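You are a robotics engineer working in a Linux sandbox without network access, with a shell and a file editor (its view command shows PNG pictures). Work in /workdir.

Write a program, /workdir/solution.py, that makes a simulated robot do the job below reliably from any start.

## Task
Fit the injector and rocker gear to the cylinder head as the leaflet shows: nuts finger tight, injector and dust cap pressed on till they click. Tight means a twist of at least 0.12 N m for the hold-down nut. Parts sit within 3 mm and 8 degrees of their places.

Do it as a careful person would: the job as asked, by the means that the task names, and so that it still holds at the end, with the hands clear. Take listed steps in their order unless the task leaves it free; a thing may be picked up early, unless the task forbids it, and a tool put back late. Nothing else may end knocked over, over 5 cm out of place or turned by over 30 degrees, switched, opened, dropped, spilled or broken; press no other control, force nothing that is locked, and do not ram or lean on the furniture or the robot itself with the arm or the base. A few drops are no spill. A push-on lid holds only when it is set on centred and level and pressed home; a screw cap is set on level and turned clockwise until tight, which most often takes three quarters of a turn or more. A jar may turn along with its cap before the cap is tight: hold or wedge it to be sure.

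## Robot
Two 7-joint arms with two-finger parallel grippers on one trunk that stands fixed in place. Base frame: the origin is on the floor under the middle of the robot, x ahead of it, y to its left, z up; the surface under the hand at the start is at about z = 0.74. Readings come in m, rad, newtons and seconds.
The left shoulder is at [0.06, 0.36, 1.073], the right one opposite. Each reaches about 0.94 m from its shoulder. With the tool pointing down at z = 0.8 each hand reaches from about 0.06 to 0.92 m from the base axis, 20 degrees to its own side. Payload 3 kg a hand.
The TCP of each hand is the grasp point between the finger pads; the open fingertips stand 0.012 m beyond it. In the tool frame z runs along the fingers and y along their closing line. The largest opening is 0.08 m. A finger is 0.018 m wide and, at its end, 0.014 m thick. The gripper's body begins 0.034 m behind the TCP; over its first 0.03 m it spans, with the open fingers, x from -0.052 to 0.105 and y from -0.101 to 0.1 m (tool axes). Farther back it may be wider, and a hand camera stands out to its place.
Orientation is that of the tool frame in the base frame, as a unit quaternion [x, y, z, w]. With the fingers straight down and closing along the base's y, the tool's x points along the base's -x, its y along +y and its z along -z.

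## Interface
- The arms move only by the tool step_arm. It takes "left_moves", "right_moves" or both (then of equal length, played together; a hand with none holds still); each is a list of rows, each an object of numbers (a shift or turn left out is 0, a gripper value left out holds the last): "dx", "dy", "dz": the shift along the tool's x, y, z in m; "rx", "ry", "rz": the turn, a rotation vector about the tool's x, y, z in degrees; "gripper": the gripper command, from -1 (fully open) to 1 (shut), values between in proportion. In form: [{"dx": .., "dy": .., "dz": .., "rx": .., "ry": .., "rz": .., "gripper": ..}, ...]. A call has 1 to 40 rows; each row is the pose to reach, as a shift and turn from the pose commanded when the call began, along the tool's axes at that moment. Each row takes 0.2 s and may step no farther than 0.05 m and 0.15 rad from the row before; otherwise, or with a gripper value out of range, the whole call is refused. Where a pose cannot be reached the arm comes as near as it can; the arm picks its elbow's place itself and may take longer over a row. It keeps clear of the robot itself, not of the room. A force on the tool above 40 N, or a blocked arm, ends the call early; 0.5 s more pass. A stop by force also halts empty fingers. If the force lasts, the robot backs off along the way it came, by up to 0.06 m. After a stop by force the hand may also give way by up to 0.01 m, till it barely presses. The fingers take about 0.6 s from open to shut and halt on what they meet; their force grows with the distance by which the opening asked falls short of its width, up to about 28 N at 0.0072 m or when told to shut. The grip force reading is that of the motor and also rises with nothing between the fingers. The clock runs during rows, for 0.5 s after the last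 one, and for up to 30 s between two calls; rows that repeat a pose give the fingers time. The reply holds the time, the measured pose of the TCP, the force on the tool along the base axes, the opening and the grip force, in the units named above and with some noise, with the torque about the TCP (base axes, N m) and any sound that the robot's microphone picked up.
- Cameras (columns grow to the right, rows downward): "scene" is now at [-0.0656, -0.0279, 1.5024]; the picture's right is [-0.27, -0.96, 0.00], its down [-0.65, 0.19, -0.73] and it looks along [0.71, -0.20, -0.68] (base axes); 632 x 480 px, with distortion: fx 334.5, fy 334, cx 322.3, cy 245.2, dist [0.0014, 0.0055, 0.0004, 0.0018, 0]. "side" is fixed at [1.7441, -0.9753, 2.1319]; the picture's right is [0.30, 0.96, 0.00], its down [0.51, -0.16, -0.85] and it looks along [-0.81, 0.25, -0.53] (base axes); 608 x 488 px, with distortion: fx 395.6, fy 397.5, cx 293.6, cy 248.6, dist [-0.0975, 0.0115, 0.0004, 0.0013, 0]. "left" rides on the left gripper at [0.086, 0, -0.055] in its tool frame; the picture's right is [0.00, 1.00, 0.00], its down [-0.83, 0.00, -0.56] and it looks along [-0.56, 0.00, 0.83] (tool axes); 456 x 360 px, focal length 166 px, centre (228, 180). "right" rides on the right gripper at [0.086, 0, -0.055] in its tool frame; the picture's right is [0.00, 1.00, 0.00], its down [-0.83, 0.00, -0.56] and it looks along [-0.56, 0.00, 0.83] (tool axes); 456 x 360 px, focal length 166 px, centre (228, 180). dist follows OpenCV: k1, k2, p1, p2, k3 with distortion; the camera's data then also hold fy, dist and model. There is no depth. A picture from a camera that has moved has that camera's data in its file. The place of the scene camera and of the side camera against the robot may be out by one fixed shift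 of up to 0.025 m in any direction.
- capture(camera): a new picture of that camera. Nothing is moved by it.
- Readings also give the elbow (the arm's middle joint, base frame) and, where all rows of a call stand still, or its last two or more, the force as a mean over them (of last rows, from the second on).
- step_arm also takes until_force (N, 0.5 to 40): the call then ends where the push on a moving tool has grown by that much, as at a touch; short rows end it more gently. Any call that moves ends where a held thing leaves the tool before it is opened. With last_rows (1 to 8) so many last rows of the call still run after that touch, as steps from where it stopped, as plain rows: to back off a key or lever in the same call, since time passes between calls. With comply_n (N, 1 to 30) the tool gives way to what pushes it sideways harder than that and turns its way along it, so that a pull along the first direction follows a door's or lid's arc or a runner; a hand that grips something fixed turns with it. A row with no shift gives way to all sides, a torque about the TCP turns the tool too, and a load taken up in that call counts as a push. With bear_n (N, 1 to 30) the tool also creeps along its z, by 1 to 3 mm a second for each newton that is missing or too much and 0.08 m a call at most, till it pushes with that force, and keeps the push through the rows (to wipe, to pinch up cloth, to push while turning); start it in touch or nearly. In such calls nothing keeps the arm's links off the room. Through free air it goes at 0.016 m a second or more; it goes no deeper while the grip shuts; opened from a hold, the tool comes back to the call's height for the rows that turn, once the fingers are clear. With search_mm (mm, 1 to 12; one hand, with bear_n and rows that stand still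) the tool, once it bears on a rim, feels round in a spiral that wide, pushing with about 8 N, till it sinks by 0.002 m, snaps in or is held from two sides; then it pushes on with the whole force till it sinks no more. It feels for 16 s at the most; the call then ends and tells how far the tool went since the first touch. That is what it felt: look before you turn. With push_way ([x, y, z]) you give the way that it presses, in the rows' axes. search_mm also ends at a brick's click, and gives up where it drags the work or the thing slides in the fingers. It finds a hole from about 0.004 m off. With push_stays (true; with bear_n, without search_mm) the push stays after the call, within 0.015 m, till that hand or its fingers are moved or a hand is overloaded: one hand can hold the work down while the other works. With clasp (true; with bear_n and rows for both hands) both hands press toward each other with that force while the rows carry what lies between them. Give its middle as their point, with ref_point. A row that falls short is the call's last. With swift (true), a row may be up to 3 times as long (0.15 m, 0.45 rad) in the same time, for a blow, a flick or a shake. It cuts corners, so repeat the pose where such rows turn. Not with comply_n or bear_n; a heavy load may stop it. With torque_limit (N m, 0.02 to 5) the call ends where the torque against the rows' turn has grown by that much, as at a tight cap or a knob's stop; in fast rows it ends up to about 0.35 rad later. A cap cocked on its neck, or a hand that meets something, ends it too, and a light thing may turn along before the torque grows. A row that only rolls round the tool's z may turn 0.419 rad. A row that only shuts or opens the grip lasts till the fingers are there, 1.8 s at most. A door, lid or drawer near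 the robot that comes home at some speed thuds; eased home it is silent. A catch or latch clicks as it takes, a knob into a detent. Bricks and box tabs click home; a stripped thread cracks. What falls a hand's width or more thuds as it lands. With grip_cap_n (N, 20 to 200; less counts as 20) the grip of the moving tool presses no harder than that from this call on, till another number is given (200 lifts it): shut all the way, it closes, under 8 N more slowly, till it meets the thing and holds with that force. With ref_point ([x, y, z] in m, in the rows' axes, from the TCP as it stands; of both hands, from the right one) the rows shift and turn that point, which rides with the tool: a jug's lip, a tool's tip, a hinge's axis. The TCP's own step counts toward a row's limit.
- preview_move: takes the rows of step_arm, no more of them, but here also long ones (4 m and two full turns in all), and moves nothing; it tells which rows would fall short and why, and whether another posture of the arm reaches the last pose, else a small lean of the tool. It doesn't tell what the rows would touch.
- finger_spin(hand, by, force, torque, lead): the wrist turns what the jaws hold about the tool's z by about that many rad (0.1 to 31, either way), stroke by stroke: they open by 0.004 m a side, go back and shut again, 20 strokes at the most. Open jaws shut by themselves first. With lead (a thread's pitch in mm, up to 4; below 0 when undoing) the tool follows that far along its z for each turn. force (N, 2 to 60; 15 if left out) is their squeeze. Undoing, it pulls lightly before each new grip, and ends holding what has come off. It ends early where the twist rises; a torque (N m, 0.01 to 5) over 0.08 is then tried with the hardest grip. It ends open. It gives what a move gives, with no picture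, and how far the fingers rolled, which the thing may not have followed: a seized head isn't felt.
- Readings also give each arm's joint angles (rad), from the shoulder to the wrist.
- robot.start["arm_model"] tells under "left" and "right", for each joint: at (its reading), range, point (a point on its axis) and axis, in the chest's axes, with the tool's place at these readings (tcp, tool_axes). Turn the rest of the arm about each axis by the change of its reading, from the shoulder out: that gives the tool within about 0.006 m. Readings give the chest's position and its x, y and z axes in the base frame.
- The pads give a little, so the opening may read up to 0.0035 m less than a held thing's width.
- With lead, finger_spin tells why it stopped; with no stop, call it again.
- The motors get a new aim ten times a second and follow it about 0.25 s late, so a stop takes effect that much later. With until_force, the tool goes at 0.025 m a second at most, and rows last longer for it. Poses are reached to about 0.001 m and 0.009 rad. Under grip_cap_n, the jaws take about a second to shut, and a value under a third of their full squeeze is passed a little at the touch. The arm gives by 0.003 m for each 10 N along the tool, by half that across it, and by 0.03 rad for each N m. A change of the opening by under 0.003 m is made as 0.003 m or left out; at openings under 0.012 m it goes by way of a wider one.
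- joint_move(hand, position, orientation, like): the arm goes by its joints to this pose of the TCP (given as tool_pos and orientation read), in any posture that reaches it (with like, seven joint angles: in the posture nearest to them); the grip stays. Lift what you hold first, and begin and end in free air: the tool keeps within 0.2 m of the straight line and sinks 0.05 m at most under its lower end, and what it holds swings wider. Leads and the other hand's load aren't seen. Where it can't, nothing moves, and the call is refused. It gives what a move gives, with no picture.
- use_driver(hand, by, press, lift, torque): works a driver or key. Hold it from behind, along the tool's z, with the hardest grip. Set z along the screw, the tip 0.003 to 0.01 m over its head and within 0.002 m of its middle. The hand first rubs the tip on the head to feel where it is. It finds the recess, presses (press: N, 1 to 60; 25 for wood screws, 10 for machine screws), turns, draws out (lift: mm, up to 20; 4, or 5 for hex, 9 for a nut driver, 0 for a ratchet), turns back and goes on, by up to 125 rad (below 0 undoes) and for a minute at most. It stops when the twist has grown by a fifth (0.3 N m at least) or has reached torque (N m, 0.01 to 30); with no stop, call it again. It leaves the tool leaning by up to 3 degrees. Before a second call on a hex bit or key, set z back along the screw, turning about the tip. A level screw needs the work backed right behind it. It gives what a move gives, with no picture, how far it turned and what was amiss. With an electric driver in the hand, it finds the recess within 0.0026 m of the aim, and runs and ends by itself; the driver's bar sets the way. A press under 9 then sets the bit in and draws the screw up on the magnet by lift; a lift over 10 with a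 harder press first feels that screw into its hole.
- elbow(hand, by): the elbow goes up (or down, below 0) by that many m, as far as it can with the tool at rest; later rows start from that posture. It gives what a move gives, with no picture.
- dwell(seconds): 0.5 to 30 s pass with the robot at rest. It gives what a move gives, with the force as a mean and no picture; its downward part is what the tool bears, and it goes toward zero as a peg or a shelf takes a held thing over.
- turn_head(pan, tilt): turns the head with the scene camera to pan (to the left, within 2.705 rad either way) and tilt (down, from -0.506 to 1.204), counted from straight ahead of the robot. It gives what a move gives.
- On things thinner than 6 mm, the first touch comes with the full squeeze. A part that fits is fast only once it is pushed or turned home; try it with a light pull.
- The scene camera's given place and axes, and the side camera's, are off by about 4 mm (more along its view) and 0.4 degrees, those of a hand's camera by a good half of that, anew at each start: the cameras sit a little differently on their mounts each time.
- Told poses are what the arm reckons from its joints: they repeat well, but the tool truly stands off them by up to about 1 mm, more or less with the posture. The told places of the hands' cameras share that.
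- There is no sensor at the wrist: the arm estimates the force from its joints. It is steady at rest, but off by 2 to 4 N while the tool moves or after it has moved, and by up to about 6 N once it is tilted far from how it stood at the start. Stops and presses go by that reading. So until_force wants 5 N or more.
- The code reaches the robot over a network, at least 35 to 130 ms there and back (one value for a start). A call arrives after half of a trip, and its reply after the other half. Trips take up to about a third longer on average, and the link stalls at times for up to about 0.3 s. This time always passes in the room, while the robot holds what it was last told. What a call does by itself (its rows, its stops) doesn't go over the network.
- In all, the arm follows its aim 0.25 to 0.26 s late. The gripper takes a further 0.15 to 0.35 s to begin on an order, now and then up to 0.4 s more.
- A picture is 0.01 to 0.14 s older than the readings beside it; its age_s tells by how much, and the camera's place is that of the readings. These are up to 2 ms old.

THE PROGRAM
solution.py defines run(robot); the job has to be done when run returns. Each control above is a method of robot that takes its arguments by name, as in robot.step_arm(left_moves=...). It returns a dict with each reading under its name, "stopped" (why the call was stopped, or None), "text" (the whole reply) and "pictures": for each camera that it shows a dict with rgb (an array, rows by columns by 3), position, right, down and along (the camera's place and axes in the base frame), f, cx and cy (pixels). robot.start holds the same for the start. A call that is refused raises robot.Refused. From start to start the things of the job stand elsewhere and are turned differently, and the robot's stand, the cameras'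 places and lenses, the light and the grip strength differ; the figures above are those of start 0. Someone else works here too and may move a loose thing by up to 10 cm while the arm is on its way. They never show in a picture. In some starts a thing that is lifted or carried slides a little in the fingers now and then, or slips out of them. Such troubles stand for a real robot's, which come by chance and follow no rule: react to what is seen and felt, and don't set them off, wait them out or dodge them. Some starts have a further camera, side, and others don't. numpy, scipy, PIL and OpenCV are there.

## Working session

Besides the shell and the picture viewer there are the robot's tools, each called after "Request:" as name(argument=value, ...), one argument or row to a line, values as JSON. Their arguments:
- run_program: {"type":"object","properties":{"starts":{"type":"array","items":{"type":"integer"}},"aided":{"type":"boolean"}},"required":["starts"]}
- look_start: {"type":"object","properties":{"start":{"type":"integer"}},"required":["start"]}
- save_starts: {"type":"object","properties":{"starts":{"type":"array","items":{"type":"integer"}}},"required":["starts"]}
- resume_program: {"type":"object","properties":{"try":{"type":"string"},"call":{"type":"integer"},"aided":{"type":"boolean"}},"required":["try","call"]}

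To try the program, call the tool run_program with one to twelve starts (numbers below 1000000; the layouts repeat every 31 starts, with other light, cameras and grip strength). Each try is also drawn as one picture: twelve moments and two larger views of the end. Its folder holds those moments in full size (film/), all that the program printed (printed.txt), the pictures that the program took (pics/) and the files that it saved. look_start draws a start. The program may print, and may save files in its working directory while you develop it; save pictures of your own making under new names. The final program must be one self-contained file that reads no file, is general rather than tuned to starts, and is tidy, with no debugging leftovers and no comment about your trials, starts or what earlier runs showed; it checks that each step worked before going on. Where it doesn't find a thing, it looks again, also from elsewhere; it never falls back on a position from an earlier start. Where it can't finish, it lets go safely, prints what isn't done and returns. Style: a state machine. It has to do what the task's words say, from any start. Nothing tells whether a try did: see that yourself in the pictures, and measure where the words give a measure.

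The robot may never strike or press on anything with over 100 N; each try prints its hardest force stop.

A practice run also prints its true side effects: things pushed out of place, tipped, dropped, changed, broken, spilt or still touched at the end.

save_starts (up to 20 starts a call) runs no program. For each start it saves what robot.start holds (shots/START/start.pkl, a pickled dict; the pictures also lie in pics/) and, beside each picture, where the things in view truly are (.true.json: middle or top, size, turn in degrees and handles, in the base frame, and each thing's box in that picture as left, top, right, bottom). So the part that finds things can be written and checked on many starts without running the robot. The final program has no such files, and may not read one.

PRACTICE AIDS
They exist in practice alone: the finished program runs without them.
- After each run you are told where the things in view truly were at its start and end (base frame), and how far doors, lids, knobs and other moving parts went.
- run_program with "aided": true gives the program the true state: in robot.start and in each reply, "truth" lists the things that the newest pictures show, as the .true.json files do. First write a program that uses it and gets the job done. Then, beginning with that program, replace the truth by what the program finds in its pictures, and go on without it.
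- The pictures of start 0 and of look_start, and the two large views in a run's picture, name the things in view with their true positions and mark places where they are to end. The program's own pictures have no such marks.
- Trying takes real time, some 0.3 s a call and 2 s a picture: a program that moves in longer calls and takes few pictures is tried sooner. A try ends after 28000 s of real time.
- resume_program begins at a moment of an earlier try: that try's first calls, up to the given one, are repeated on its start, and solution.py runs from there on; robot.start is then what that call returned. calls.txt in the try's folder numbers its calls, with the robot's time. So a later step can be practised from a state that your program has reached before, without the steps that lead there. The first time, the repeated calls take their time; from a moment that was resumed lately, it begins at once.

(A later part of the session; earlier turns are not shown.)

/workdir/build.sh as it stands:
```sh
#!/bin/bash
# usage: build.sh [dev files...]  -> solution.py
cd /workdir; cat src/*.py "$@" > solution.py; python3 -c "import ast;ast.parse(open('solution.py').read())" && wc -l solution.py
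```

```bash
cd /workdir && cat src/30_vision.py src/35_atlas.py
```

```text
# ---------------------------------------------------------------- pictures and edge fitting

CAMERA_PITCH = 34.18 * DEG
CAMERA_MOUNT = pose((0.0857, 0, -0.0547), np.array([
    [0, -np.cos(CAMERA_PITCH), -np.sin(CAMERA_PITCH)],
    [1, 0, 0],
    [0, -np.sin(CAMERA_PITCH), np.cos(CAMERA_PITCH)]]))
LAST_FREE_ROW = 306


def finger_solids(opening):
    """The two fingers in the tool frame."""
    solids = []
    for side in (1, -1):
        inner = opening / MM / 2
        for outline in ([(0, -6.5), (15, -6.5), (13, 12), (0, 12)],
                        [(6, -6), (15, -42), (28, -42), (28, -26), (15, 0)]):
            outline = np.array(outline, float) + (inner, 0)
            solids.append(Solid((outline * (side, 1))[::side], -9.5, 9.5, ALONG_X))
    return solids


class View:
    """One picture of a hand camera, with the pose that the tool had."""

    def __init__(self, picture, opening, mount):
        axes = Rotation.from_matrix(np.array([picture[k] for k in ("right", "down", "along")]).T)
        self.tool = pose(picture["position"], axes.as_matrix()) @ inverse(CAMERA_MOUNT)
        self.mount = mount
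        self.rgb = np.asarray(picture["rgb"], np.float32)
        self.smooth = cv2.GaussianBlur(self.rgb, (0, 0), 0.6)
        self.focal = picture["f"]
        self.centre = np.array([picture["cx"], picture["cy"]]) - 0.5
        self.fingers = finger_solids(opening)

    @property
    def camera(self):
        return self.tool @ self.mount

    def pixels(self, points):
        """Where points, given in the camera's frame, fall in the picture."""
        return points[..., :2] / np.maximum(points[..., 2:], 1e-3) * self.focal + self.centre

    def project(self, points):
        return self.pixels(carry(inverse(self.camera), points))

    def rays(self, pixels):
        flat = (np.atleast_2d(pixels) - self.centre) / self.focal
        return unit(np.c_[flat, np.ones(len(flat))] @ self.camera[:3, :3].T)

    def on_level(self, pixels, height):
        rays, eye = self.rays(pixels), self.camera[:3, 3]
        return eye + rays * ((height - eye[2]) / np.minimum(rays[:, 2], -1e-3))[:, None]

    def sample(self, pixels, image=None):
        pixels = np.asarray(pixels, np.float32)
        flat = pixels.reshape(len(pixels), -1, 2)
        image = self.smooth if image is None else image
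        values = cv2.remap(image, flat, None, cv2.INTER_LINEAR, borderMode=cv2.BORDER_REPLICATE)
        return values.reshape(pixels.shape[:-1] + image.shape[2:])

    def free_pixels(self, bodies=()):
        """Marks the pixels that show neither the hand nor one of the bodies."""
        free = np.zeros(self.rgb.shape[:2], np.uint8)
        free[1:LAST_FREE_ROW, 1:-1] = 1
        corners = [carry(self.tool, finger.corners) for finger in self.fingers]
        corners += [carry(frame, solid.corners) for shape, frame in bodies for solid in shape.solids]
        for points in corners:
            local = carry(inverse(self.camera), points)
            if local[:, 2].max() > 0.02:
                outline = np.clip(self.pixels(local), -20000, 20000).round().astype(np.int32)
                cv2.fillConvexPoly(free, cv2.convexHull(outline), 0)
        return cv2.erode(free, np.ones((5, 5)))

    def shows(self, points, others=(), skin=1.0 * MM):
        """Which points are in the picture, behind neither the fingers nor the other bodies."""
        local = carry(inverse(self.camera), points)
        pixels = self.pixels(local)
        free = ((local[:, 2] > 0.02) & (pixels > 4).all(1)
                & (pixels < (self.rgb.shape[1] - 5, LAST_FREE_ROW)).all(1))
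        in_tool = carry(inverse(self.tool), points)
        for finger in self.fingers:
            free[free] = ~finger.hides(self.mount[:3, 3], in_tool[free], skin)
        for shape, frame in others:
            back = inverse(frame)
            free[free] = ~shape.hides(carry(back, self.camera[:3, 3]), carry(back, points[free]), skin / 2)
        return free


class Edges:
    """The model's visible edge points in one view, each matched to a step in the picture."""

    def __init__(self, view, shape, frame, reach, others=()):
        shown, outline = shape.seen_from(carry(inverse(frame), view.camera[:3, 3]))
        free = view.shows(carry(frame, shape.points[shown]), others)
        self.view, self.index, self.outline = view, shown[free], outline[free]
        self.points = shape.points[self.index]
        self.count = len(self.index)
        if not self.count:
            return
        to_camera = inverse(view.camera) @ frame
        self.at = view.pixels(carry(to_camera, self.points))
        run = view.pixels(carry(to_camera, self.points + 1e-4 * shape.tangents[self.index])) - self.at
        self.size = np.minimum(np.linalg.norm(run, axis=1) * shape.lengths[self.index] / 1e-4, 3.0)
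        self.normal = unit(run)[:, ::-1] * (1, -1)
        self.search(unit(run), reach)

    def search(self, tangent, reach):
        offsets = np.arange(-reach - 1.5, reach + 1.6, 0.5)
        line = self.at[:, None] + offsets[:, None] * self.normal[:, None]
        profile = sum(self.view.sample(line + k * tangent[:, None]) for k in (-0.8, 0, 0.8)) / 3
        level = (profile[:, 2:] + profile[:, :-2]).mean(2) / 2
        steps = np.linalg.norm(profile[:, 2:] - profile[:, :-2], axis=2) / np.sqrt((level + 30) / 130)
        middle, offsets = steps[:, 1:-1], offsets[2:-2]
        peaks = (middle >= steps[:, :-2]) & (middle > steps[:, 2:])
        merit = np.where(peaks, middle / (middle + 25), 0) * np.exp(-0.5 * (offsets / (0.7 * reach)) ** 2)
        best, rows = merit.argmax(1), np.arange(self.count)
        before, peak, after = (steps[rows, best + k] for k in range(3))
        self.offset = offsets[best] + 0.25 * (after - before) / np.maximum(2 * peak - before - after, 1e-6)
        self.strength = np.where(peaks[rows, best], peak ** 2 / (peak ** 2 + 12.0 ** 2), 0)
        self.offset = np.where(self.strength > 0, self.offset, 0)
        self.found = self.at + self.offset[:, None] * self.normal

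    def misses(self, to_camera):
        return ((self.view.pixels(carry(to_camera, self.points)) - self.found) * self.normal).sum(1)

    def slopes(self, to_camera, pivot):
        """How the misses grow as the body moves in a frame that is given in the camera's."""
        points = carry(to_camera, self.points)
        depthwise = -(self.normal * points[:, :2]).sum(1) / points[:, 2]
        push = np.c_[self.normal, depthwise] * (self.view.focal / points[:, 2:]) @ pivot[:3, :3]
        return np.c_[push, np.cross(carry(inverse(pivot), points), push)]

    def weights(self, misses, scale):
        return self.size * self.strength / (1 + (misses / scale) ** 2) ** 2


class Fit:
    """Moves a shape until its edges lie on those in the pictures.

    The spread tells how far it may shift and turn in the pivot's axes. With mount_spread, the
    mount of the camera that took the views is fitted as well."""

    def __init__(self, shape, frame, views, spread, reaches, others=(), pivot=None, mount_spread=None):
        self.shape, self.views, self.others = shape, views, others
        self.pivot = pose(carry(frame, shape.middle)) if pivot is None else pivot
        self.start, self.motion = inverse(self.pivot) @ frame, np.eye(4)
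        self.spread = np.r_[spread, () if mount_spread is None else mount_spread]
        for reach in reaches:
            self.matches = self.match(reach)
            for _ in range(3):
                self.improve(max(0.7, reach / 2.5))

    @property
    def frame(self):
        return self.pivot @ self.motion @ self.start

    def match(self, reach):
        matches = [Edges(view, self.shape, self.frame, reach, self.others) for view in self.views]
        return [edges for edges in matches if edges.count]

    def improve(self, scale):
        with_mount = len(self.spread) > 6
        state = np.r_[self.motion[:3, 3], turn_of(self.motion)]
        if with_mount:
            mount = self.views[0].mount
            state = np.r_[state, mount[:3, 3] - CAMERA_MOUNT[:3, 3], turn_of(mount @ inverse(CAMERA_MOUNT))]
        firmness, pull = np.diag(self.spread ** -2.0), state / self.spread ** 2
        for edges in self.matches:
            back = inverse(edges.view.camera)
            to_camera = back @ self.frame
            misses = edges.misses(to_camera)
            slopes = edges.slopes(to_camera, back @ self.pivot @ pose(self.motion[:3, 3]))
            if with_mount:
                slopes = np.c_[slopes, -edges.slopes(to_camera, pose(turn=mount[:3, :3].T))]
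            weights = 0.5 * edges.weights(misses, scale)
            firmness += slopes.T @ (slopes * weights[:, None])
            pull += slopes.T @ (weights * misses)
        step = -np.linalg.solve(firmness, pull)
        self.motion = nudged(self.motion, step[:6])
        if with_mount:
            mount[:] = nudged(mount, step[6:])

    def tallies(self):
        """For each view, the length of the edges that should show and of those that do."""
        tallies = []
        for edges in self.match(1.5):
            size = edges.size * np.where(edges.outline, 1.0, 0.7)
            tallies.append((size.sum(), (size * edges.strength * np.exp(-(edges.offset / 0.9) ** 2)).sum()))
        return np.array(tallies).reshape(-1, 2)

    @property
    def support(self):
        expected, found = self.tallies.sum(0)
        return found / (expected + 10)


# ---------------------------------------------------------------- finding things on the table

class Atlas:
    """Pictures laid onto level planes over the table, in which the outlines of things are sought."""

    CELL = 2.5 * MM
    LAYER = 4 * MM

    def __init__(self, views, bodies=(), low=(0.26, -0.92), high=(1.1, 0.62)):
        self.views, self.bodies, self.low = views, bodies, np.array(low)
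        axes = [np.arange(a, b, self.CELL, dtype=np.float32) for a, b in zip(low, high)]
        self.places = np.stack(np.meshgrid(*axes, indexing="ij"), -1)
        self.free = [view.free_pixels(bodies) for view in views]
        self.layers = {}

    def laid(self, height):
        """Each picture's colours on a level plane, and how much each cell of it is worth."""
        points = np.dstack([self.places, np.full(self.places.shape[:2], height, np.float32)])
        for view, free in zip(self.views, self.free):
            local = cv2.transform(points, inverse(view.camera)[:3])
            pixels = view.pixels(local).astype(np.float32)
            drop = view.camera[2, 3] - height
            sharpness = (drop / np.maximum(local[..., 2], 0.02) / np.linalg.norm(local, axis=2)) ** 2
            worth = cv2.remap(free, pixels, None, cv2.INTER_NEAREST) * (local[..., 2] > 0.03) * sharpness
            yield cv2.remap(view.rgb, pixels, None, cv2.INTER_LINEAR), worth.astype(np.float32)

    def edges(self, layer):
        """The direction of the edges on a layer, as cosine and sine of twice their angle."""
        if layer not in self.layers:
            total, weight = 0, 0.5
            for colours, worth in self.laid(TABLE + layer * self.LAYER):
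                tones = np.sqrt(colours + 10)
                along_x, along_y = (cv2.Sobel(tones, -1, *order) for order in ((0, 1), (1, 0)))
                xx, yy, xy = (cv2.transform(product, np.ones((1, 3)))
                              for product in (along_x ** 2, along_y ** 2, along_x * along_y))
                total = total + np.array([xx - yy, 2 * xy]) * (worth / (xx + yy + 25))
                weight = weight + worth
            self.layers[layer] = total / weight
        return self.layers[layer]

    def votes(self, shape, frame):
        """How well the shape's upper edges match the pictures if it is moved to each cell."""
        up = frame[2, :3]
        upper = shape.sharp & (np.maximum(shape.first @ up, shape.second @ up) > 0.45)
        points = carry(frame, shape.points[upper])
        across = shape.tangents[upper] @ frame[:2, :3].T
        angles, lengths = np.arctan2(across[:, 0], -across[:, 1]), shape.lengths[upper]
        layers = np.round((points[:, 2] - TABLE) / self.LAYER).astype(int)
        cells = np.round(points[:, :2] / self.CELL).astype(int)
        half = np.abs(cells).max(0)
        total = 0
        for layer in np.unique(layers):
            on = layers == layer
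            for field, wave in zip(self.edges(layer), (np.cos, np.sin)):
                kernel = np.zeros(2 * half + 1, np.float32)
                np.add.at(kernel, tuple((cells[on] + half).T), lengths[on] * wave(2 * angles[on]))
                total = total + cv2.filter2D(field, -1, kernel, borderType=cv2.BORDER_CONSTANT)
        return total / lengths.sum()

    def peaks(self, merit, count, apart):
        size = 2 * int(apart / self.CELL) + 1
        tops = np.argwhere((merit >= cv2.dilate(merit, np.ones((size, size)))) & (merit > 0))
        return [tuple(cell) for cell in sorted(tops, key=lambda cell: -merit[tuple(cell)])[:count]]

    def sightings(self, shape, headings, heights, count):
        """The likeliest poses of a shape that stands upright at one of the heights."""
        frames = [shift(z=height) @ spin(z=heading) @ shift(*-shape.middle[:2])
                  for height in heights for heading in headings]
        best = np.full(self.places.shape[:2], -1, np.float32)
        which = np.zeros(best.shape, int)
        for index, frame in enumerate(frames):
            votes = self.votes(shape, frame)
            which[votes > best] = index
            best = np.maximum(best, votes)
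        return [(best[cell], shift(*self.places[cell]) @ frames[which[cell]])
                for cell in self.peaks(best, count, 15 * MM)]
```

```bash
cd /workdir && cat src/40_arm.py src/50_plan.py
```

```text
# ---------------------------------------------------------------- the arms

WIDEST = 0.08
PAD_DEPTH = 8 * MM
BODY_SKIN = np.vstack([solid.skin(6 * MM) for solid in (
    box(-20, 20, -102, 102, -50, -34), box(-31, 31, -102, 102, -110, -50), box(-52, -28, -16, 16, -85, -43),
    box(72, 107, -13, 13, -85, -46), box(25, 80, -13, 13, -100, -62))])
WRIST_SKIN = rod(100, -270, -110, corners=16).skin(15 * MM)
FOREARM_SKIN = rod(120, -60, 300, corners=16).skin(15 * MM)


class Setback(Exception):
    """Something did not go as planned; the job recovers from it and tries again."""


@functools.lru_cache(maxsize=None)
def finger_skin(millimetres):
    return np.vstack([solid.skin(2.5 * MM) for solid in finger_solids(millimetres * MM)])


class Link:
    """The robot, with its latest readings."""

    def __init__(self, robot):
        self.robot, self.readings = robot, dict(robot.start)

    def call(self, control, **arguments):
        try:
            reply = getattr(self.robot, control)(**arguments)
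        except self.robot.Refused as refusal:
            raise Setback(f"{control} was refused: {refusal}") from refusal
        self.readings.update(reply)
        return reply


class Arm:
    """One arm with its gripper and hand camera."""

    def __init__(self, link, name):
        self.link, self.name, self.side = link, name, 1 if name == "left" else -1
        self.shoulder = np.array(link.readings["chest position"]) + (0.06, 0.36 * self.side, 0)
        self.rest = pose((0.36, 0.52 * self.side, TABLE + 0.4)) @ DOWN
        self.mount = CAMERA_MOUNT.copy()
        self.camera_offsets = []
        self.head = None

    def reading(self, name):
        return self.link.readings[f"{self.name}_{name}"]

    @property
    def tool(self):
        return pose(self.reading("tool_pos"), Rotation.from_quat(self.reading("orientation")).as_matrix())

    @property
    def opening(self):
        return self.reading("width")

    def look(self):
        picture = self.link.call("capture", camera=self.name)["pictures"][self.name]
        view = View(picture, self.opening, self.mount)
        self.camera_offsets.append(view.tool[:3, 3] - self.tool[:3, 3])
        view.tool[:3, 3] -= np.median(self.camera_offsets, axis=0)
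        return view

    # What the arm can reach

    def attitude(self, tool):
        """The tool's lean as a rotation vector, its heading, and that heading from the wrist's middle."""
        lean = swing(-UP, tool[:3, 2])
        outward = tool[:3, 3] - 0.2 * tool[:3, 2] - self.shoulder
        middle = np.arctan2(outward[1], outward[0]) - self.side * np.pi / 4
        roll = wrap(yaw_of(spin(*-lean) @ tool @ DOWN) - middle)
        return lean, middle + roll, roll

    def wrist(self, tool):
        flange = tool[:3, 3] - 0.207 * tool[:3, 2]
        inward = self.shoulder - flange
        return flange + 0.088 * unit(inward - tool[:3, 2] * (inward @ tool[:3, 2]))

    def strain(self, tool):
        """Nought for an easy pose, growing toward the arm's limits and infinite beyond them."""
        lean, _, roll = self.attitude(tool)
        stretch = np.linalg.norm(self.wrist(tool) - self.shoulder)
        lean, across = np.linalg.norm(lean), -self.side * tool[1, 3]
        if not 0.27 < stretch < 0.708 or abs(roll) > 2.6 or lean > 52 * DEG or across > 0.36:
            return np.inf
        return (max(stretch - 0.66, 0) / 0.05) ** 2 + (roll / 2.4) ** 4 + (lean / 0.6) ** 2 + 2 * max(across, 0)

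    def forearm(self, tool):
        """Points on the wrist and on the forearm, whose elbow stands above its line to the shoulder."""
        wrist = self.wrist(tool)
        link = pose(wrist, swing(UP, unit(self.shoulder - wrist)))
        return np.vstack([carry(tool, WRIST_SKIN), carry(link, FOREARM_SKIN)])

    # Moving

    def between(self, start, goal, step=0.045, turn=0.13):
        """Poses from start to goal that keep the wrist's roll within its range."""
        (lean0, heading0, _), (lean1, heading1, _) = self.attitude(start), self.attitude(goal)
        angle = np.linalg.norm(lean1 - lean0) + abs(heading1 - heading0)
        count = int(max(gap(start, goal) / step, angle / turn)) + 1
        return [pose(start[:3, 3] + t * (goal[:3, 3] - start[:3, 3]), lean0 + t * (lean1 - lean0))
                @ spin(z=heading0 + t * (heading1 - heading0)) @ DOWN
                for t in np.arange(1, count + 1) / count]

    def rows(self, poses, opening=None):
        back, rows = inverse(self.tool), []
        for target in poses:
            change = back @ target
            values = np.r_[change[:3, 3], turn_of(change) / DEG].tolist()
            rows.append(dict(zip(("dx", "dy", "dz", "rx", "ry", "rz"), values)))
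            if opening is not None:
                rows[-1]["gripper"] = float(1 - 2 * np.clip(opening / WIDEST, 0, 1))
        return rows

    def play(self, rows, **options):
        return self.link.call("step_arm", **{f"{self.name}_moves": rows}, **options)

    def move(self, *goals, opening=None, step=0.045):
        """Moves through free air."""
        legs = zip((self.tool,) + goals, goals)
        poses = [target for start, goal in legs for target in self.between(start, goal, step)]
        for first in range(0, len(poses), 20):
            chunk = poses[first:first + 20]
            stopped = self.play(self.rows(chunk, opening))["stopped"]
            if not stopped and not self.is_at(chunk[-1], 3 * MM):
                stopped = self.play(self.rows(self.between(self.tool, chunk[-1], step)[:20]))["stopped"]
            if stopped or not self.is_at(chunk[-1], 8 * MM):
                raise Setback(f"the {self.name} arm did not get there ({stopped or 'fell short'})")

    def is_at(self, goal, within):
        return gap(self.tool, goal) < within and np.linalg.norm(turn_of(inverse(goal) @ self.tool)) < 10 * within

    def settle(self, goal):
        """Moves to the goal and works off what the arm lags."""
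        for _ in range(3):
            self.move(goal, step=0.02)
            if self.is_at(goal, 0.3 * MM):
                return

    def feel(self, goal, force):
        """Moves slowly to the goal, or until something is touched; tells whether it was."""
        poses = self.between(self.tool, goal, 5 * MM)
        return any(self.play(self.rows(poses[first:first + 40]), until_force=force)["stopped"]
                   for first in range(0, len(poses), 40))

    def grip(self, opening):
        self.play(self.rows([self.tool], opening))


# ---------------------------------------------------------------- free space and grips

NO_LOAD = np.zeros((0, 3))


class Relief:
    """The height of everything on the table, millimetre by millimetre."""

    CORNER = np.array([0.0, -1.05])
    CELLS = (1300, 1900)

    def __init__(self, bodies):
        heights = np.full(self.CELLS, TABLE, np.float32)
        for shape, frame in bodies:
            for solid in shape.solids:
                self.stamp(heights, solid.moved(frame))
        self.grown = {0: heights}

    def cells(self, points):
        return np.clip(np.round((points[:, :2] - self.CORNER) / MM).astype(int), 0, np.subtract(self.CELLS, 1))

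    def stamp(self, heights, solid):
        cells = self.cells(solid.corners)
        low, high = cells.min(0), cells.max(0) + 1
        covered = np.zeros(high - low, np.uint8)
        cv2.fillConvexPoly(covered, cv2.convexHull((cells - low)[:, ::-1].astype(np.int32)), 1)
        inside = np.argwhere(covered) + low
        index = tuple(inside.T)
        heights[index] = np.maximum(heights[index], solid.top(inside * MM + self.CORNER))

    def headroom(self, points, margin):
        """How far the points stay above all that lies within margin millimetres beside them."""
        if margin not in self.grown:
            form = cv2.MORPH_ELLIPSE if margin < 7 else cv2.MORPH_RECT
            self.grown[margin] = cv2.dilate(self.grown[0], cv2.getStructuringElement(form, (2 * margin + 1,) * 2))
        return (points[:, 2] - self.grown[margin][tuple(self.cells(points).T)]).min()

    def crowding(self, arm, tool, opening):
        """Nought where the hand has ample room, more where it is tight, infinite where it collides."""
        fingers, body = carry(tool, finger_skin(round(opening / MM))), carry(tool, BODY_SKIN)
        if (self.headroom(fingers, 1) < 1 * MM or self.headroom(body, 4) < 2.5 * MM
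                or self.headroom(arm.forearm(tool), 15) < 10 * MM):
            return np.inf
        return (1.0 * (self.headroom(fingers, 3) < 1 * MM) + 0.3 * (self.headroom(fingers, 6) < 1 * MM)
                + 0.5 * (self.headroom(body, 10) < 6 * MM))

    def shortfall(self, arm, tool, opening, load):
        """How much higher the hand and its load must be to travel safely."""
        hand = carry(tool, np.vstack([finger_skin(round(opening / MM))[::3], BODY_SKIN, load]))
        return 12 * MM - self.headroom(np.vstack([hand, arm.forearm(tool)]), 15)


class Grip:
    """How a part sits in a hand: the tool's pose in the part's frame."""

    def __init__(self, pinch, flip, pitch):
        self.width, self.pitch = pinch.width, wrap(pitch)
        self.contact = pinch.frame @ spin(z=flip) @ DOWN @ spin(y=pitch)
        self.tool = self.contact @ shift(z=-PAD_DEPTH)
        self.cost = pinch.cost


class Plan:
    """One way to move a part: the arm, the grip and the tool's poses at both ends."""

    def __init__(self, arm, grip, frame, pick, opening, cost):
        self.arm, self.grip, self.frame, self.pick, self.opening, self.cost = arm, grip, frame, pick, opening, cost
        self.target = None

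    def ending(self, target, cost):
        """This plan with the pose that the part is taken to."""
        plan = copy.copy(self)
        plan.target, plan.cost = target, self.cost + cost
        return plan


def backed_off(tool, distance):
    return tool @ shift(z=-distance)


def raised(tool, height):
    return shift(z=height) @ tool


def ways_to_pick(arm, grip, part, relief):
    """The plans that take the part with this grip."""
    for turn in part.kind.turns:
        frame = part.frame @ spin(z=turn)
        pick = frame @ grip.tool
        cost = arm.strain(pick) + arm.strain(backed_off(pick, 0.05))
        if cost == np.inf:
            continue
        for spare, penalty in ((12 * MM, 0.0), (6 * MM, 0.5)):
            opening = grip.width + spare
            crowding = relief.crowding(arm, pick, opening)
            if crowding < np.inf:
                yield Plan(arm, grip, frame, pick, opening, grip.cost + cost + crowding + penalty)


def way_to_seat(arm, grip, step, relief):
    """The best turn of the part on its seat with this grip, and its cost."""
    options = []
    for turn in step.kind.turns:
        seat = step.seat @ spin(z=turn)
        tool = raised(arm.head @ seat @ grip.tool, step.slack)
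        cost = arm.strain(tool) + arm.strain(raised(tool, step.entry + 0.02))
        if cost < np.inf:
            cost += relief.crowding(arm, tool, grip.width + 5 * MM)
        options.append((seat, cost))
    return min(options, key=lambda option: option[1])


def direct_plans(arms, part, step, relief):
    """The plans that take the part to its seat in one go."""
    pitches = [0] if step.finish else np.array([0, -12, 12, -24, 24]) * DEG
    for arm, pinch, flip, pitch in itertools.product(arms, part.kind.pinches, (0, np.pi), pitches):
        grip = Grip(pinch, flip, pitch)
        seat, cost = way_to_seat(arm, grip, step, relief)
        if cost < np.inf:
            for plan in ways_to_pick(arm, grip, part, relief):
                yield plan.ending(seat, cost)


def route(arm, goal, relief, opening, load):
    """Poses from the tool to the goal that pass over all that stands between them."""
    line = [arm.tool] + arm.between(arm.tool, goal, 14 * MM, 0.042)
    heights = np.array([tool[2, 3] for tool in line])
    needed = heights + np.maximum([relief.shortfall(arm, tool, opening, load) for tool in line], 0)
    arch = np.minimum(np.maximum.accumulate(needed), np.maximum.accumulate(needed[::-1])[::-1])
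    stops = sorted({*range(0, len(line), 3), len(line) - 1})
    return [raised(line[k], arch[max(k - 2, 0):k + 3].max() - heights[k]) for k in stops] + [goal]


def vantages(arm, point, relief, bodies):
    """Two tool poses from which the camera sees the point close up, from different sides."""
    options = []
    for heading, lean, slant, distance in itertools.product(np.arange(0, 360, 30) * DEG, (0, -20 * DEG),
                                                            (5 * DEG, 25 * DEG, 42 * DEG), (0.125, 0.16, 0.21, 0.27)):
        attitude = spin(z=heading) @ spin(y=lean) @ DOWN
        ray = attitude[:3, :3] @ (-np.sin(slant), 0, np.cos(slant))
        tool = shift(*point - distance * ray) @ attitude @ shift(*-CAMERA_MOUNT[:3, 3])
        options.append((arm.strain(tool) + 20 * distance + 4 * max(0.7 + ray[2], 0), tool, ray))

    def first_free(candidates):
        for cost, tool, ray in sorted(candidates, key=lambda option: option[0]):
            if cost == np.inf:
                break
            eye, around = (tool @ CAMERA_MOUNT)[:3, 3], point + np.c_[circle(8 * MM, corners=5), np.zeros(5)]
            if relief.shortfall(arm, tool, WIDEST, NO_LOAD) <= 0 and not any(
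                    shape.hides(carry(inverse(frame), eye), carry(inverse(frame), around), 0).sum() > 1
                    for shape, frame in bodies):
                return cost, tool, ray
        return np.inf, None, None

    cost, first, sight = first_free(options)
    if first is None:
        return np.inf, []
    more, second, _ = first_free([(cost + np.linalg.norm(turn_of(inverse(first) @ tool)), tool, ray)
                                  for cost, tool, ray in options if ray @ sight < np.cos(30 * DEG)])
    return cost + more, [first, second]
```

```bash
cd /workdir && cat src/60_job.py
```

```text
# ---------------------------------------------------------------- the job

SURVEY_SPOTS = (((0.47, 0.36), (0.47, -0.62)), ((0.76, 0.36), (0.76, -0.62)),
                ((0.76, 0.12), (0.76, -0.38)), ((0.47, 0.12), (0.47, -0.38)),
                (None, (0.47, -0.13)), (None, (0.76, -0.13)))


class Job:
    """A state machine: each state is a method that returns the next one."""

    def __init__(self, robot):
        self.link = Link(robot)
        self.arms = [Arm(self.link, name) for name in ("left", "right")]
        self.head, self.fixtures, self.parts, self.seated = None, [], [], []
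        self.steps = list(STEPS)
        self.part = self.plan = self.held = None

    def run(self):
        state = self.survey
        while state:
            state = state()

    @property
    def step(self):
        return self.steps[0]

    @property
    def arm(self):
        return self.plan.arm

    def bodies(self, head=None):
        """All that stands on the table, but for the part being worked on."""
        head = self.head if head is None else head
        return ([(HEAD, head)] + self.fixtures + [(kind.shape, head @ seat) for kind, seat in self.seated]
                + [(part.kind.shape, part.frame) for part in self.parts if part is not self.part])

    def travel(self, arm, goal, opening=None):
        for other in self.arms:
            if other is not arm and not other.is_at(other.rest, 0.02):
                other.move(*route(other, other.rest, Relief(self.bodies()), other.opening, NO_LOAD))
        bodies, load = self.bodies(), NO_LOAD
        if self.held is not None:
            load = carry(self.held, self.part.kind.skin)
        elif self.part:
            bodies.append((self.part.kind.shape, self.part.frame))
        arm.move(*route(arm, goal, Relief(bodies), max(opening or 0, arm.opening), load), opening=opening)

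    def survey_views(self):
        views = []
        for spots in SURVEY_SPOTS:
            for arm, spot in zip(self.arms, spots):
                arm.move(pose((*spot, TABLE + 0.31)) @ DOWN if spot else arm.rest)
                if spot:
                    views.append(arm.look())
        return views

    def survey(self):
        self.views = self.survey_views()
        _, self.head = Atlas(self.views).sightings(HEAD, np.arange(-20, 21, 4) * DEG, [TABLE], 1)[0]
        self.head = Fit(HEAD, self.head, self.views, (0.005, 0.005, 0.001, 0.002, 0.002, 0.05), (3, 2, 1.5)).frame
        return self.calibrate

    def calibrate(self):
        for arm in self.arms[::-1]:
            views = []
            centre = carry(self.head, (0.01, 0, 0))
            toward = unit((centre - arm.shoulder) * (1, 1, 0))
            bearing = np.arctan2(toward[1], toward[0])
            for turn, lean, height in ((85, 0, 0.27), (0, 0, 0.26), (0, -25, 0.3), (-85, 0, 0.27), (-140, 0, 0.33)):
                tool = pose(centre + height * UP) @ spin(z=bearing + arm.side * turn * DEG) @ spin(y=lean * DEG) @ DOWN
                tool = tool @ shift(x=0.04 * bool(lean))
                while arm.strain(tool) > 3:
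                    tool = shift(*-0.01 * toward) @ tool
                self.travel(arm, tool)
                views.append(arm.look())
            views += [view for view in self.views if view.mount is arm.mount]
            arm.head = Fit(HEAD, self.head, views, (0.005, 0.005, 0.0007, 0.001, 0.001, 0.03),
                           (6, 4, 3, 2, 1.5, 1.5), mount_spread=(3 * MM,) * 3 + (0.005,) * 3).frame
        self.head = self.arms[1].head
        return self.find_parts

    def choose(self):
        if not self.steps:
            return None
        options = []
        for self.part in [part for part in self.parts if part.kind is self.step.kind]:
            options += [(plan, self.part) for plan in direct_plans(self.arms, self.part, self.step, Relief(self.bodies()))]
        if not options:
            self.part = None
            self.steps.pop(0)
            return self.choose
        self.plan, self.part = min(options, key=lambda option: option[0].cost)
        return self.inspect

    def inspect(self):
        arm, part = self.arm, self.part
        for _ in range(3):
            top = carry(part.frame, part.kind.shape.corners)[:, 2].max()
            near = backed_off(self.plan.pick, top + 0.024 - self.plan.pick[2, 3])
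            self.travel(arm, near @ shift(-0.05, 0, -0.05), self.plan.opening)
            views = [arm.look()]
            self.travel(arm, near, self.plan.opening)
            views.append(arm.look())
            part.frame = self.locate(part, views)
            pick = self.plan.pick
            plans = list(direct_plans([arm], part, self.step, Relief(self.bodies())))
            self.plan = min(plans, key=lambda plan: plan.cost + np.linalg.norm(turn_of(inverse(pick) @ plan.pick)))
            if gap(pick, self.plan.pick) < 0.012 and np.linalg.norm(turn_of(inverse(pick) @ self.plan.pick)) < 0.6:
                break
        return self.pick

    def locate(self, part, views):
        turns = np.arange(0, 60, 15) * DEG if part.kind is NUT else [0]
        fits = [Fit(part.kind.shape, part.frame @ spin(z=turn), views, (0.005, 0.005, 0.003, 0.1, 0.1, 0.2),
                    (8, 6, 4, 3, 2, 1.5), self.bodies()) for turn in turns]
        fit = max(fits, key=lambda fit: fit.support)
        if lean_of(fit.frame) < 3 * DEG:
            level = pose(fit.frame[:3, 3]) @ spin(z=yaw_of(fit.frame))
            fit = Fit(part.kind.shape, level, views, (0.002, 0.002, 0.002, 0.003, 0.003, 0.1), (2, 1.5), self.bodies())
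        return fit.frame

    def pick(self):
        arm, plan = self.arm, self.plan
        depth = (plan.pick[:3, 3] - arm.tool[:3, 3]) @ plan.pick[:3, 2]
        arm.settle(backed_off(plan.pick, depth))
        arm.feel(plan.pick, 10)
        arm.settle(plan.pick)
        self.held = inverse(arm.tool) @ plan.frame
        arm.grip(0)
        arm.move(raised(arm.tool, 0.1 if self.part.kind is INJECTOR else 0.03), step=0.015)
        self.see_held(arm.look())
        return self.align

    def see_held(self, view):
        spread = (1 * MM, 1 * MM, 0.3 * MM, 0.02, 0.05, 0.15 if self.part.kind is NUT else 0.03)
        fit = Fit(self.part.kind.shape, view.tool @ self.held, [view], spread, (4, 3, 2, 1.5),
                  pivot=view.tool @ shift(z=PAD_DEPTH))
        self.held = inverse(view.tool) @ fit.frame

    def tool_at(self, head, height):
        return raised(head @ self.plan.target, height) @ inverse(self.held)

    def align(self):
        arm, step = self.arm, self.step
        self.local = arm.head
        self.travel(arm, self.tool_at(self.local, step.entry + 8 * MM))
        for _ in range(2):
            view = arm.look()
            self.see_held(view)
            others = self.bodies(self.local)[1:] + [(self.part.kind.shape, view.tool @ self.held)]
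            self.local = Fit(HEAD, arm.head, [view], (1.5 * MM, 1.5 * MM, 0.7 * MM, 0.001, 0.001, 0.003), (3, 2, 1.5, 1.5),
                             others, pivot=pose(carry(arm.head, step.seat[:3, 3] + step.entry * UP))).frame
            arm.settle(self.tool_at(self.local, step.entry + 4 * MM))
        return self.insert

    def height(self):
        """How far the held part still is above its seat."""
        return (self.arm.tool @ self.held)[2, 3] - (self.local @ self.plan.target)[2, 3]

    def insert(self):
        arm, step = self.arm, self.step
        arm.feel(self.tool_at(self.local, step.slack or -2 * MM), 8)
        if self.height() > step.entry - 3 * MM and step.finish != "tighten":
            arm.play([{}] * 3, bear_n=10, search_mm=3)
            arm.feel(raised(arm.tool, step.slack - self.height()), 8)
        return {"press": self.press, "tighten": self.tighten, None: self.release}[step.finish]

    def press(self):
        self.arm.play([{}] * 15, bear_n=30)
        return self.release

    def tighten(self):
        for _ in range(3):
            reply = self.link.call("finger_spin", hand=self.arm.name, by=31, force=15, torque=0.2, lead=1.5)
            if reply["stopped"]:
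                break
        return self.release

    def release(self):
        arm = self.arm
        arm.grip(self.plan.grip.width + 6 * MM)
        arm.move(backed_off(arm.tool, 0.05), step=0.02)
        arm.look()
        self.seated.append((self.part.kind, self.plan.target))
        self.parts.remove(self.part)
        self.part = self.held = None
        self.steps.pop(0)
        return self.choose


def run(robot):
    Job(robot).run()
```

```bash
cd /workdir && cat dev/wrap.py dev/truthpose.py dev/aid1.py dev/collect.py dev/data.py dev/t_det.py dev/t_plan.py; ls runs; ls shots/0 shots/0/pics
```

```text
# ======================= dev wrapper (not part of the final program)
import pickle, time, sys, os, traceback
np.set_printoptions(precision=2, suppress=True, linewidth=200)
LOG = open('log.txt', 'w'); ALL = open('all.txt', 'w'); NCALL = [0]; NPIC = [0]; JOB = [None]; TRUTH = {}
def log(*a):
    print(*a, file=LOG, flush=True)
def p6(f): return f"{np.round(f[:3,3]*1000,1)}{np.round(turn_of(f)/DEG,1)}"
_call = Link.call
def call(self, control, **kw):
    try: r = _call(self, control, **kw)
    except Setback as e:
        log('  REFUSED', control, e); raise
    NCALL[0] += 1
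    if control == 'capture':
        d = dict(self.readings); d['cam'] = kw['camera']; d['tag'] = STATE[0]; d.pop('arm_model', None)
        d['pictures'] = {kw['camera']: r['pictures'][kw['camera']]}
        d['step'] = JOB[0].steps[0].name if JOB[0].steps else ''
        pickle.dump(d, open(f'snap_{NPIC[0]:03d}.pkl', 'wb')); NPIC[0] += 1
        for t in r.get('truth', []): TRUTH.setdefault(t['name'], []).append(t)
        return r
    h = kw.get('hand') or ('left' if 'left_moves' in kw else 'right')
    opt = {k: v for k, v in kw.items() if not k.endswith('_moves')}
    rows = kw.get(h + '_moves', [])
    lines = [l for l in r['text'].split('\n') if not l.startswith(('time', 'left', 'right', 'chest', 'head pan', 'truth'))]
    last = rows[-1] if rows else {}
    print(f"#{NCALL[0]} t={r['time']:.1f} {STATE[0]} {control} {h[0]} n={len(rows)} last={[round(last.get(k,0)*(1000 if k[0]=='d' else 1),1) for k in ('dx','dy','dz','rx','ry','rz','gripper')]} pos={np.array(r[h+'_tool_pos'])*1000} F={r[h+'_wrist_force']} T={r[h+'_ft_torque']} w={r[h+'_width']*1000:.1f} q={r[h+'_joint angles']} {' | '.join(lines)}", file=ALL, flush=True)
    if opt or r['stopped'] or len(rows) == 1 and 'gripper' in rows[0] or VERBOSE:
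        extra = ''
        if JOB[0].held is not None and STATE[0] in ('insert', 'press', 'tighten', 'release'): extra = f'h={JOB[0].height()*1000:.1f}'
        log(f"  #{NCALL[0]} t={r['time']:.1f} {control} {h[0]} n={len(rows)} {opt} pos={np.array(r[h+'_tool_pos'])*1000} F={r[h+'_wrist_force']} w={r[h+'_width']*1000:.1f} g={r[h+'_grasp_force']} {extra} {' | '.join(lines).replace('the force on the tool changed by as much as was asked; the commanded pose now lies on the row'+chr(39)+'s line, as far along as the tool got','touch')[:400]}")
    return r
Link.call = call
VERBOSE = False; STATE = ['']
_look = Arm.look
def look(self):
    v = _look(self); v.number = NPIC[0] - 1; return v
Arm.look = look
_fit = Fit.__init__; FITS = []
def fit_init(self, shape, frame, views, *a, **k):
    _fit(self, shape, frame, views, *a, **k)
    name = next((kd.name for kd in (s.kind for s in STEPS) if kd.shape is shape), 'head' if shape is HEAD else 'other')
    if STATE[0] not in QUIET:
        log(f"  fit {name} v{[getattr(v,'number',-1) for v in views][:6]} moved {p6(self.motion)} sup {self.support:.2f} at {p6(self.frame)}")
        FITS.append((name, [getattr(v,'number',-1) for v in views], self.frame, [(v.tool.copy(), v.mount.copy()) for v in views]))
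Fit.__init__ = fit_init
QUIET = ()
def traced(name, f):
    def g(self, *a):
        STATE[0] = name; JOB[0] = self
        log(f"== {name} [{self.steps[0].name if self.steps else ''}] #{NCALL[0]} t={self.link.readings['time']:.0f} pic {NPIC[0]}" + (f" plan {self.plan.arm.name} cost {self.plan.cost:.1f} pitch {self.plan.grip.pitch/DEG:.0f}" if name == 'pick' else '') + (f" held {p6(self.held)}" if name in ('insert',) else ''))
        try: return f(self, *a)
        except Exception as e:
            log('  EXC', repr(e) if isinstance(e, Setback) else traceback.format_exc()); raise
        finally: pickle.dump(FITS, open('fits.pkl', 'wb'))
    return g
# dev-only: poses from the truth lists
def truth_things(T):
    K={'new injector':(INJECTOR,0),'injector clamp':(CLAMP,90),'hold-down nut':(NUT,0),'valve bridge':(BRIDGE,90),'rocker pedestal':(PEDESTAL,0),
       'long rocker arm':(LONG_ROCKER,90),'short rocker arm':(SHORT_ROCKER,90),'dust cap':(CAP,0)}
    parts=[];fix=[]
    for t in T:
        c=np.array(t['centre']); n=t['name']
        if n in K:
            k,o=K[n]; f=pose(c)@spin(z=(t['yaw']+o)*DEG)@shift(*-k.shape.middle); p=Part(k,f); p.tilt=t['tilt']; parts.append(p)
        elif n=='leaflet': fix.append((LEAFLET,pose((c[0],c[1],TABLE))@spin(z=(t['yaw']+90)*DEG)@shift(-0.0966)))
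        elif n=='head kit board':
            f=pose((c[0],c[1],TABLE))@spin(z=(t['yaw']+90)*DEG)
            if t['size'][2]>0.05: fix+=[(INJECTOR_BOARD,f),(TUBE,f@shift(0.05,0.055))]
            else: fix.append((ROCKER_BOARD,f))
    return parts,fix
def find_parts(self):
    T=[]
    for n,L in TRUTH.items():
        for t in L:
            if not any(u['name']==n and np.linalg.norm(np.subtract(u['centre'],t['centre']))<0.008 for u in T): T.append(t)
    self.parts,self.fixtures=truth_things(T)
    for a in self.arms: log('mount',a.name,(a.mount[:3,3]-CAMERA_MOUNT[:3,3])*1000,turn_of(a.mount@inverse(CAMERA_MOUNT))/DEG)
    return self.choose
Job.find_parts=find_parts
for n in 'survey calibrate find_parts choose inspect pick align insert press tighten release'.split(): setattr(Job,n,traced(n,getattr(Job,n)))
def find_parts(self):
    T=[]
    for n,L in TRUTH.items():
        for t in L:
            if not any(u['name']==n and np.linalg.norm(np.subtract(u['centre'],t['centre']))<0.008 for u in T): T.append(t)
    self.parts,self.fixtures=truth_things(T)
    pickle.dump(dict(T=T,head=[a.head for a in self.arms],mount=[a.mount for a in self.arms],off=[np.median(a.camera_offsets,axis=0) for a in self.arms]),open('truth.pkl','wb'))
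    todo=[]
    relief=Relief(self.bodies())
    for k,p in enumerate(self.parts):
        self.part=p; c=carry(p.frame,p.kind.shape.middle if p.kind is not INJECTOR else (0,0,0.12))
        B=[b for b in self.bodies() if b[0] is not TUBE]
        (cost,poses),arm=min(((vantages(a,c,relief,B),a) for a in self.arms),key=lambda o:o[0][0])
        log('vantage',k,p.kind.name,arm.name,cost)
        if cost<np.inf: todo.append((arm.name,c[1],k,arm,poses))
    self.part=None
    for _,_,k,arm,poses in sorted(todo,key=lambda t:t[:3]):
        STATE[0]=f'part{k}'
        for t in poses:
            try: self.travel(arm,t); arm.look()
            except Setback as e: log('FAIL',k,e)
Job.find_parts=find_parts
for n in 'survey calibrate find_parts'.split(): setattr(Job,n,traced(n,getattr(Job,n)))
import sys,time,glob,os; sys.path.insert(0,'/workdir/dev')
from core0 import load_src
exec(load_src()); exec(open('/workdir/dev/truthpose.py').read())
from show import *
np.set_printoptions(precision=2,suppress=True,linewidth=190)
def p6(f): return f"{np.round(f[:3,3]*1000,1)}{np.round(turn_of(f)/DEG,1)}"
class Data:
    def __init__(s,d):
        s.dir=d; s.start=int(d.split('start')[-1]); s.snaps=load(d); t=pickle.load(open(d+'/truth.pkl','rb'))
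        s.T=t['T']; s.head=dict(zip(('left','right'),t['head'])); s.mount=dict(zip(('left','right'),t['mount'])); s.off=dict(zip(('left','right'),t['off']))
        s.parts,s.fix=truth_things(s.T)
    def views(s,tag,hand=None):
        out=[]
        for k,d in enumerate(s.snaps):
            if d['tag'] in ([tag] if isinstance(tag,str) else tag) and hand in (None,d['cam']):
                v=View(pic(d),d[d['cam']+'_width'],s.mount[d['cam']]); v.tool[:3,3]-=s.off[d['cam']]; v.number=k; v.hand=d['cam']; v.truth=d.get('truth'); out.append(v)
        return out
def datasets(*starts):
    L=sorted((os.path.dirname(f) for f in glob.glob('/workdir/runs/*/truth.pkl')),key=lambda d:int(d.split('start')[-1]))
    for d in L:
        if not starts or int(d.split('start')[-1]) in starts: yield Data(d)
def overlay(view,items,size=300,pad=12,box=None,gamma=0.75,others=()):
    E=[Edges(view,sh,f,2,others) for sh,f in items]; E=[e for e in E if e.count]
    if box is None:
        at=np.vstack([e.at for e in E]) if E else np.array([[0,0],[456,360.]])
        lo=np.maximum(at.min(0)-pad,0).astype(int); hi=np.minimum(at.max(0)+pad,[456,360]).astype(int)
    else: lo,hi=np.array(box[:2]),np.array(box[2:])
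    s=size/max(hi-lo)
    im=cv2.resize(view.rgb[lo[1]:hi[1],lo[0]:hi[0]],None,fx=s,fy=s,interpolation=cv2.INTER_CUBIC)
    im=(255*(np.clip(im,0,255)/255)**gamma).astype(np.uint8)
    for e in E:
      for p,o in zip(e.at,e.outline):
        q=(p-lo+0.5)*s-0.5; cv2.circle(im,(int(q[0]*16),int(q[1]*16)),9,(255,0,0) if o else (0,255,0),-1,cv2.LINE_AA,4)
    return np.ascontiguousarray(im[::-1,::-1])
def label(im,t): cv2.putText(im,str(t),(2,12),0,0.42,(0,0,0),3); cv2.putText(im,str(t),(2,12),0,0.42,(255,255,255),1); return im
exec(open('/workdir/dev/data.py').read())
for da in datasets(*map(int,sys.argv[1:])):
    h=da.head['right']; t=time.time()
    A=Atlas(da.views(('survey','calibrate')),[(HEAD,h)]+[b for b in da.fix if b[0] in (LEAFLET,TUBE)],(0.3,h[1,3]-0.58),(1.03,h[1,3]+0.58))
    out=[]
    for k in (CLAMP,BRIDGE,PEDESTAL,LONG_ROCKER,SHORT_ROCKER):
        S=A.sightings(k.shape,np.arange(0,k.period,7.5*DEG),[TABLE,TABLE+BOARD],4 if k is BRIDGE else 3)
        P=[p for p in da.parts if p.kind is k]
        def ok(f): return any(np.linalg.norm((carry(f,k.shape.middle)-carry(p.frame,k.shape.middle))[:2])<0.012 and abs(wrap(yaw_of(f)-yaw_of(p.frame),k.period))<0.3 for p in P)
        out.append(k.name[:3]+' '+' '.join(f"{'*' if ok(f) else ''}{m*100:.0f}" for m,f in S))
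    print(da.start,' | '.join(out),round(time.time()-t))
import sys,time; sys.path.insert(0,'/workdir/dev')
from core0 import load_src
exec(load_src('00_','10_','20_','30_','40_','50_')); exec(open('/workdir/dev/truthpose.py').read())
from truth_all import truth
import pickle
np.set_printoptions(precision=2,suppress=True,linewidth=170)
class R: pass
for s in range(31):
    r=R(); r.start=pickle.load(open(f'/workdir/shots/{s}/start.pkl','rb')); link=Link(r); arms=[Arm(link,n) for n in('left','right')]
    parts,fix=truth_things(truth(s)); inj=[p for p in parts if p.kind is INJECTOR][0]
    head=pose((inj.frame[0,3]-0.054,inj.frame[1,3]-0.291,TABLE))
    for a in arms:a.head=head
    seated=[];out=[];t=time.time()
    for st in STEPS:
        best=None
        for p in parts:
            if p.kind is st.kind:
                rel=Relief([(HEAD,head)]+fix+seated+[(q.kind.shape,q.frame) for q in parts if q is not p])
                for pl in direct_plans(arms,p,st,rel):
                    if best is None or pl.cost<best[0].cost: best=(pl,p)
        if best: out.append(f'{best[0].arm.name[0]}{best[0].cost:.1f}'+(f'p{best[0].grip.pitch/DEG:.0f}' if best[0].grip.pitch else '')); parts.remove(best[1])
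        else:
            c=[p for p in parts if p.kind is st.kind]
            out.append('--'+(str(c[0].frame[:2,3]) if c else '?'))
            if c: parts.remove(c[0])
        seated.append((st.kind.shape,head@st.seat))
    print(s,head[:2,3],' '.join(out),round(time.time()-t,1))
003_start4
004_start0
005_start0
006_start0
007_start0
008_start0
008_start10
008_start14
008_start17
009_start11
009_start8
010_start10
010_start22
011_start0
011_start1
011_start10
011_start12
011_start13
011_start2
011_start3
011_start4
011_start5
011_start6
011_start7
011_start9
shots/0:
pics
start.pkl

shots/0/pics:
000_left.json
000_left.png
000_left.true.json
000_right.json
000_right.png
000_right.true.json
000_scene.json
000_scene.png
000_scene.true.json
000_side.json
000_side.png
000_side.true.json
```

View /workdir/start0/pics/000_scene.png

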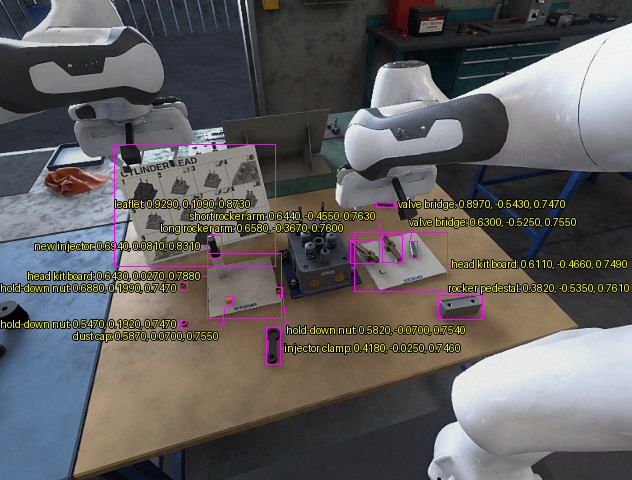

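```bash
cd /workdir && ./build.sh dev/wrap.py dev/truthpose.py dev/collect.py && cat dev/t_map.py dev/recal.py dev/core0.py dev/show.py; df -h /workdir | tail -1; du -sh runs
```

```text
1230 solution.py
exec(open('/workdir/dev/data.py').read())
ims=[]
for da in datasets(*map(int,sys.argv[1:])):
    h=da.head['right']; A=Atlas(da.views('survey'),[(HEAD,h)],(0.3,h[1,3]-0.6),(1.0,h[1,3]+0.55))
    L=list(A.laid(TABLE+0.012)); w=sum(x[1]**2 for x in L)+1e-6
    im=np.ascontiguousarray((sum(c*(x**2)[...,None] for c,x in L)/w[...,None]).astype(np.uint8)[::-1,::-1])
    ims.append(label(im,f'{da.start} {h[:2,3]}'))
sheet(ims,3)
# recomputes the stored calibrations with the present head model
exec(open('/workdir/dev/data.py').read())
for da in datasets(*map(int,sys.argv[1:])):
    t=pickle.load(open(da.dir+'/truth.pkl','rb'))
    for k,h in enumerate(('left','right')):
        V=da.views(('calibrate','survey'),h)
        f=Fit(HEAD,da.head[h],V,(0.005,0.005,0.0007,0.001,0.001,0.03),(3,2,1.5,1.5),mount_spread=(3*MM,)*3+(0.005,)*3)
        f2=f.frame.copy(); f2[2,3]=TABLE
        f=Fit(HEAD,pose(f2[:3,3])@spin(z=yaw_of(f2)),V,(0.005,0.005,0.0005,0.001,0.001,0.03),(3,2,1.5,1.5),mount_spread=(3*MM,)*3+(0.005,)*3)
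        t['head'][k]=f.frame; t['mount'][k]=da.mount[h]; print(da.start,h[0],p6(f.frame),round(f.support,2),end='  ')
    print(); pickle.dump(t,open(da.dir+'/truth.pkl','wb'))
# dev-only: loads the chosen source parts into one namespace
import glob
def load_src(*names):
    src=''.join(open(f).read() for f in sorted(glob.glob('/workdir/src/*.py')) if not names or any(n in f for n in names))
    return src
import pickle,glob,cv2,numpy as np,sys
def load(run):
    d=glob.glob(f'/workdir/runs/{run:03d}_*')[0] if isinstance(run,int) else run
    return [pickle.load(open(f,'rb')) for f in sorted(glob.glob(d+'/snap_*.pkl'))]
def pic(d): return d['pictures'][d['cam']]
def sheet(ims,cols,out='/workdir/view/a.png'):
    h=max(i.shape[0] for i in ims); w=max(i.shape[1] for i in ims)
    rows=(len(ims)+cols-1)//cols
    W=np.zeros((rows*h,cols*w,3),np.uint8)
    for k,i in enumerate(ims): W[k//cols*h:k//cols*h+i.shape[0],k%cols*w:k%cols*w+i.shape[1]]=i
    cv2.imwrite(out,W[:,:,::-1])
def zoom(im,box,s,flip=True,gamma=1.0):
    x0,y0,x1,y1=box
    c=im[y0:y1,x0:x1]
    if flip: c=c[::-1,::-1]
    c=cv2.resize(np.ascontiguousarray(c),None,fx=s,fy=s,interpolation=cv2.INTER_CUBIC)
    if gamma!=1: c=(255*(c/255.)**gamma).astype(np.uint8)
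    return c
/dev/vda        252G  2.3G   79G   3% /
755M	runs
```

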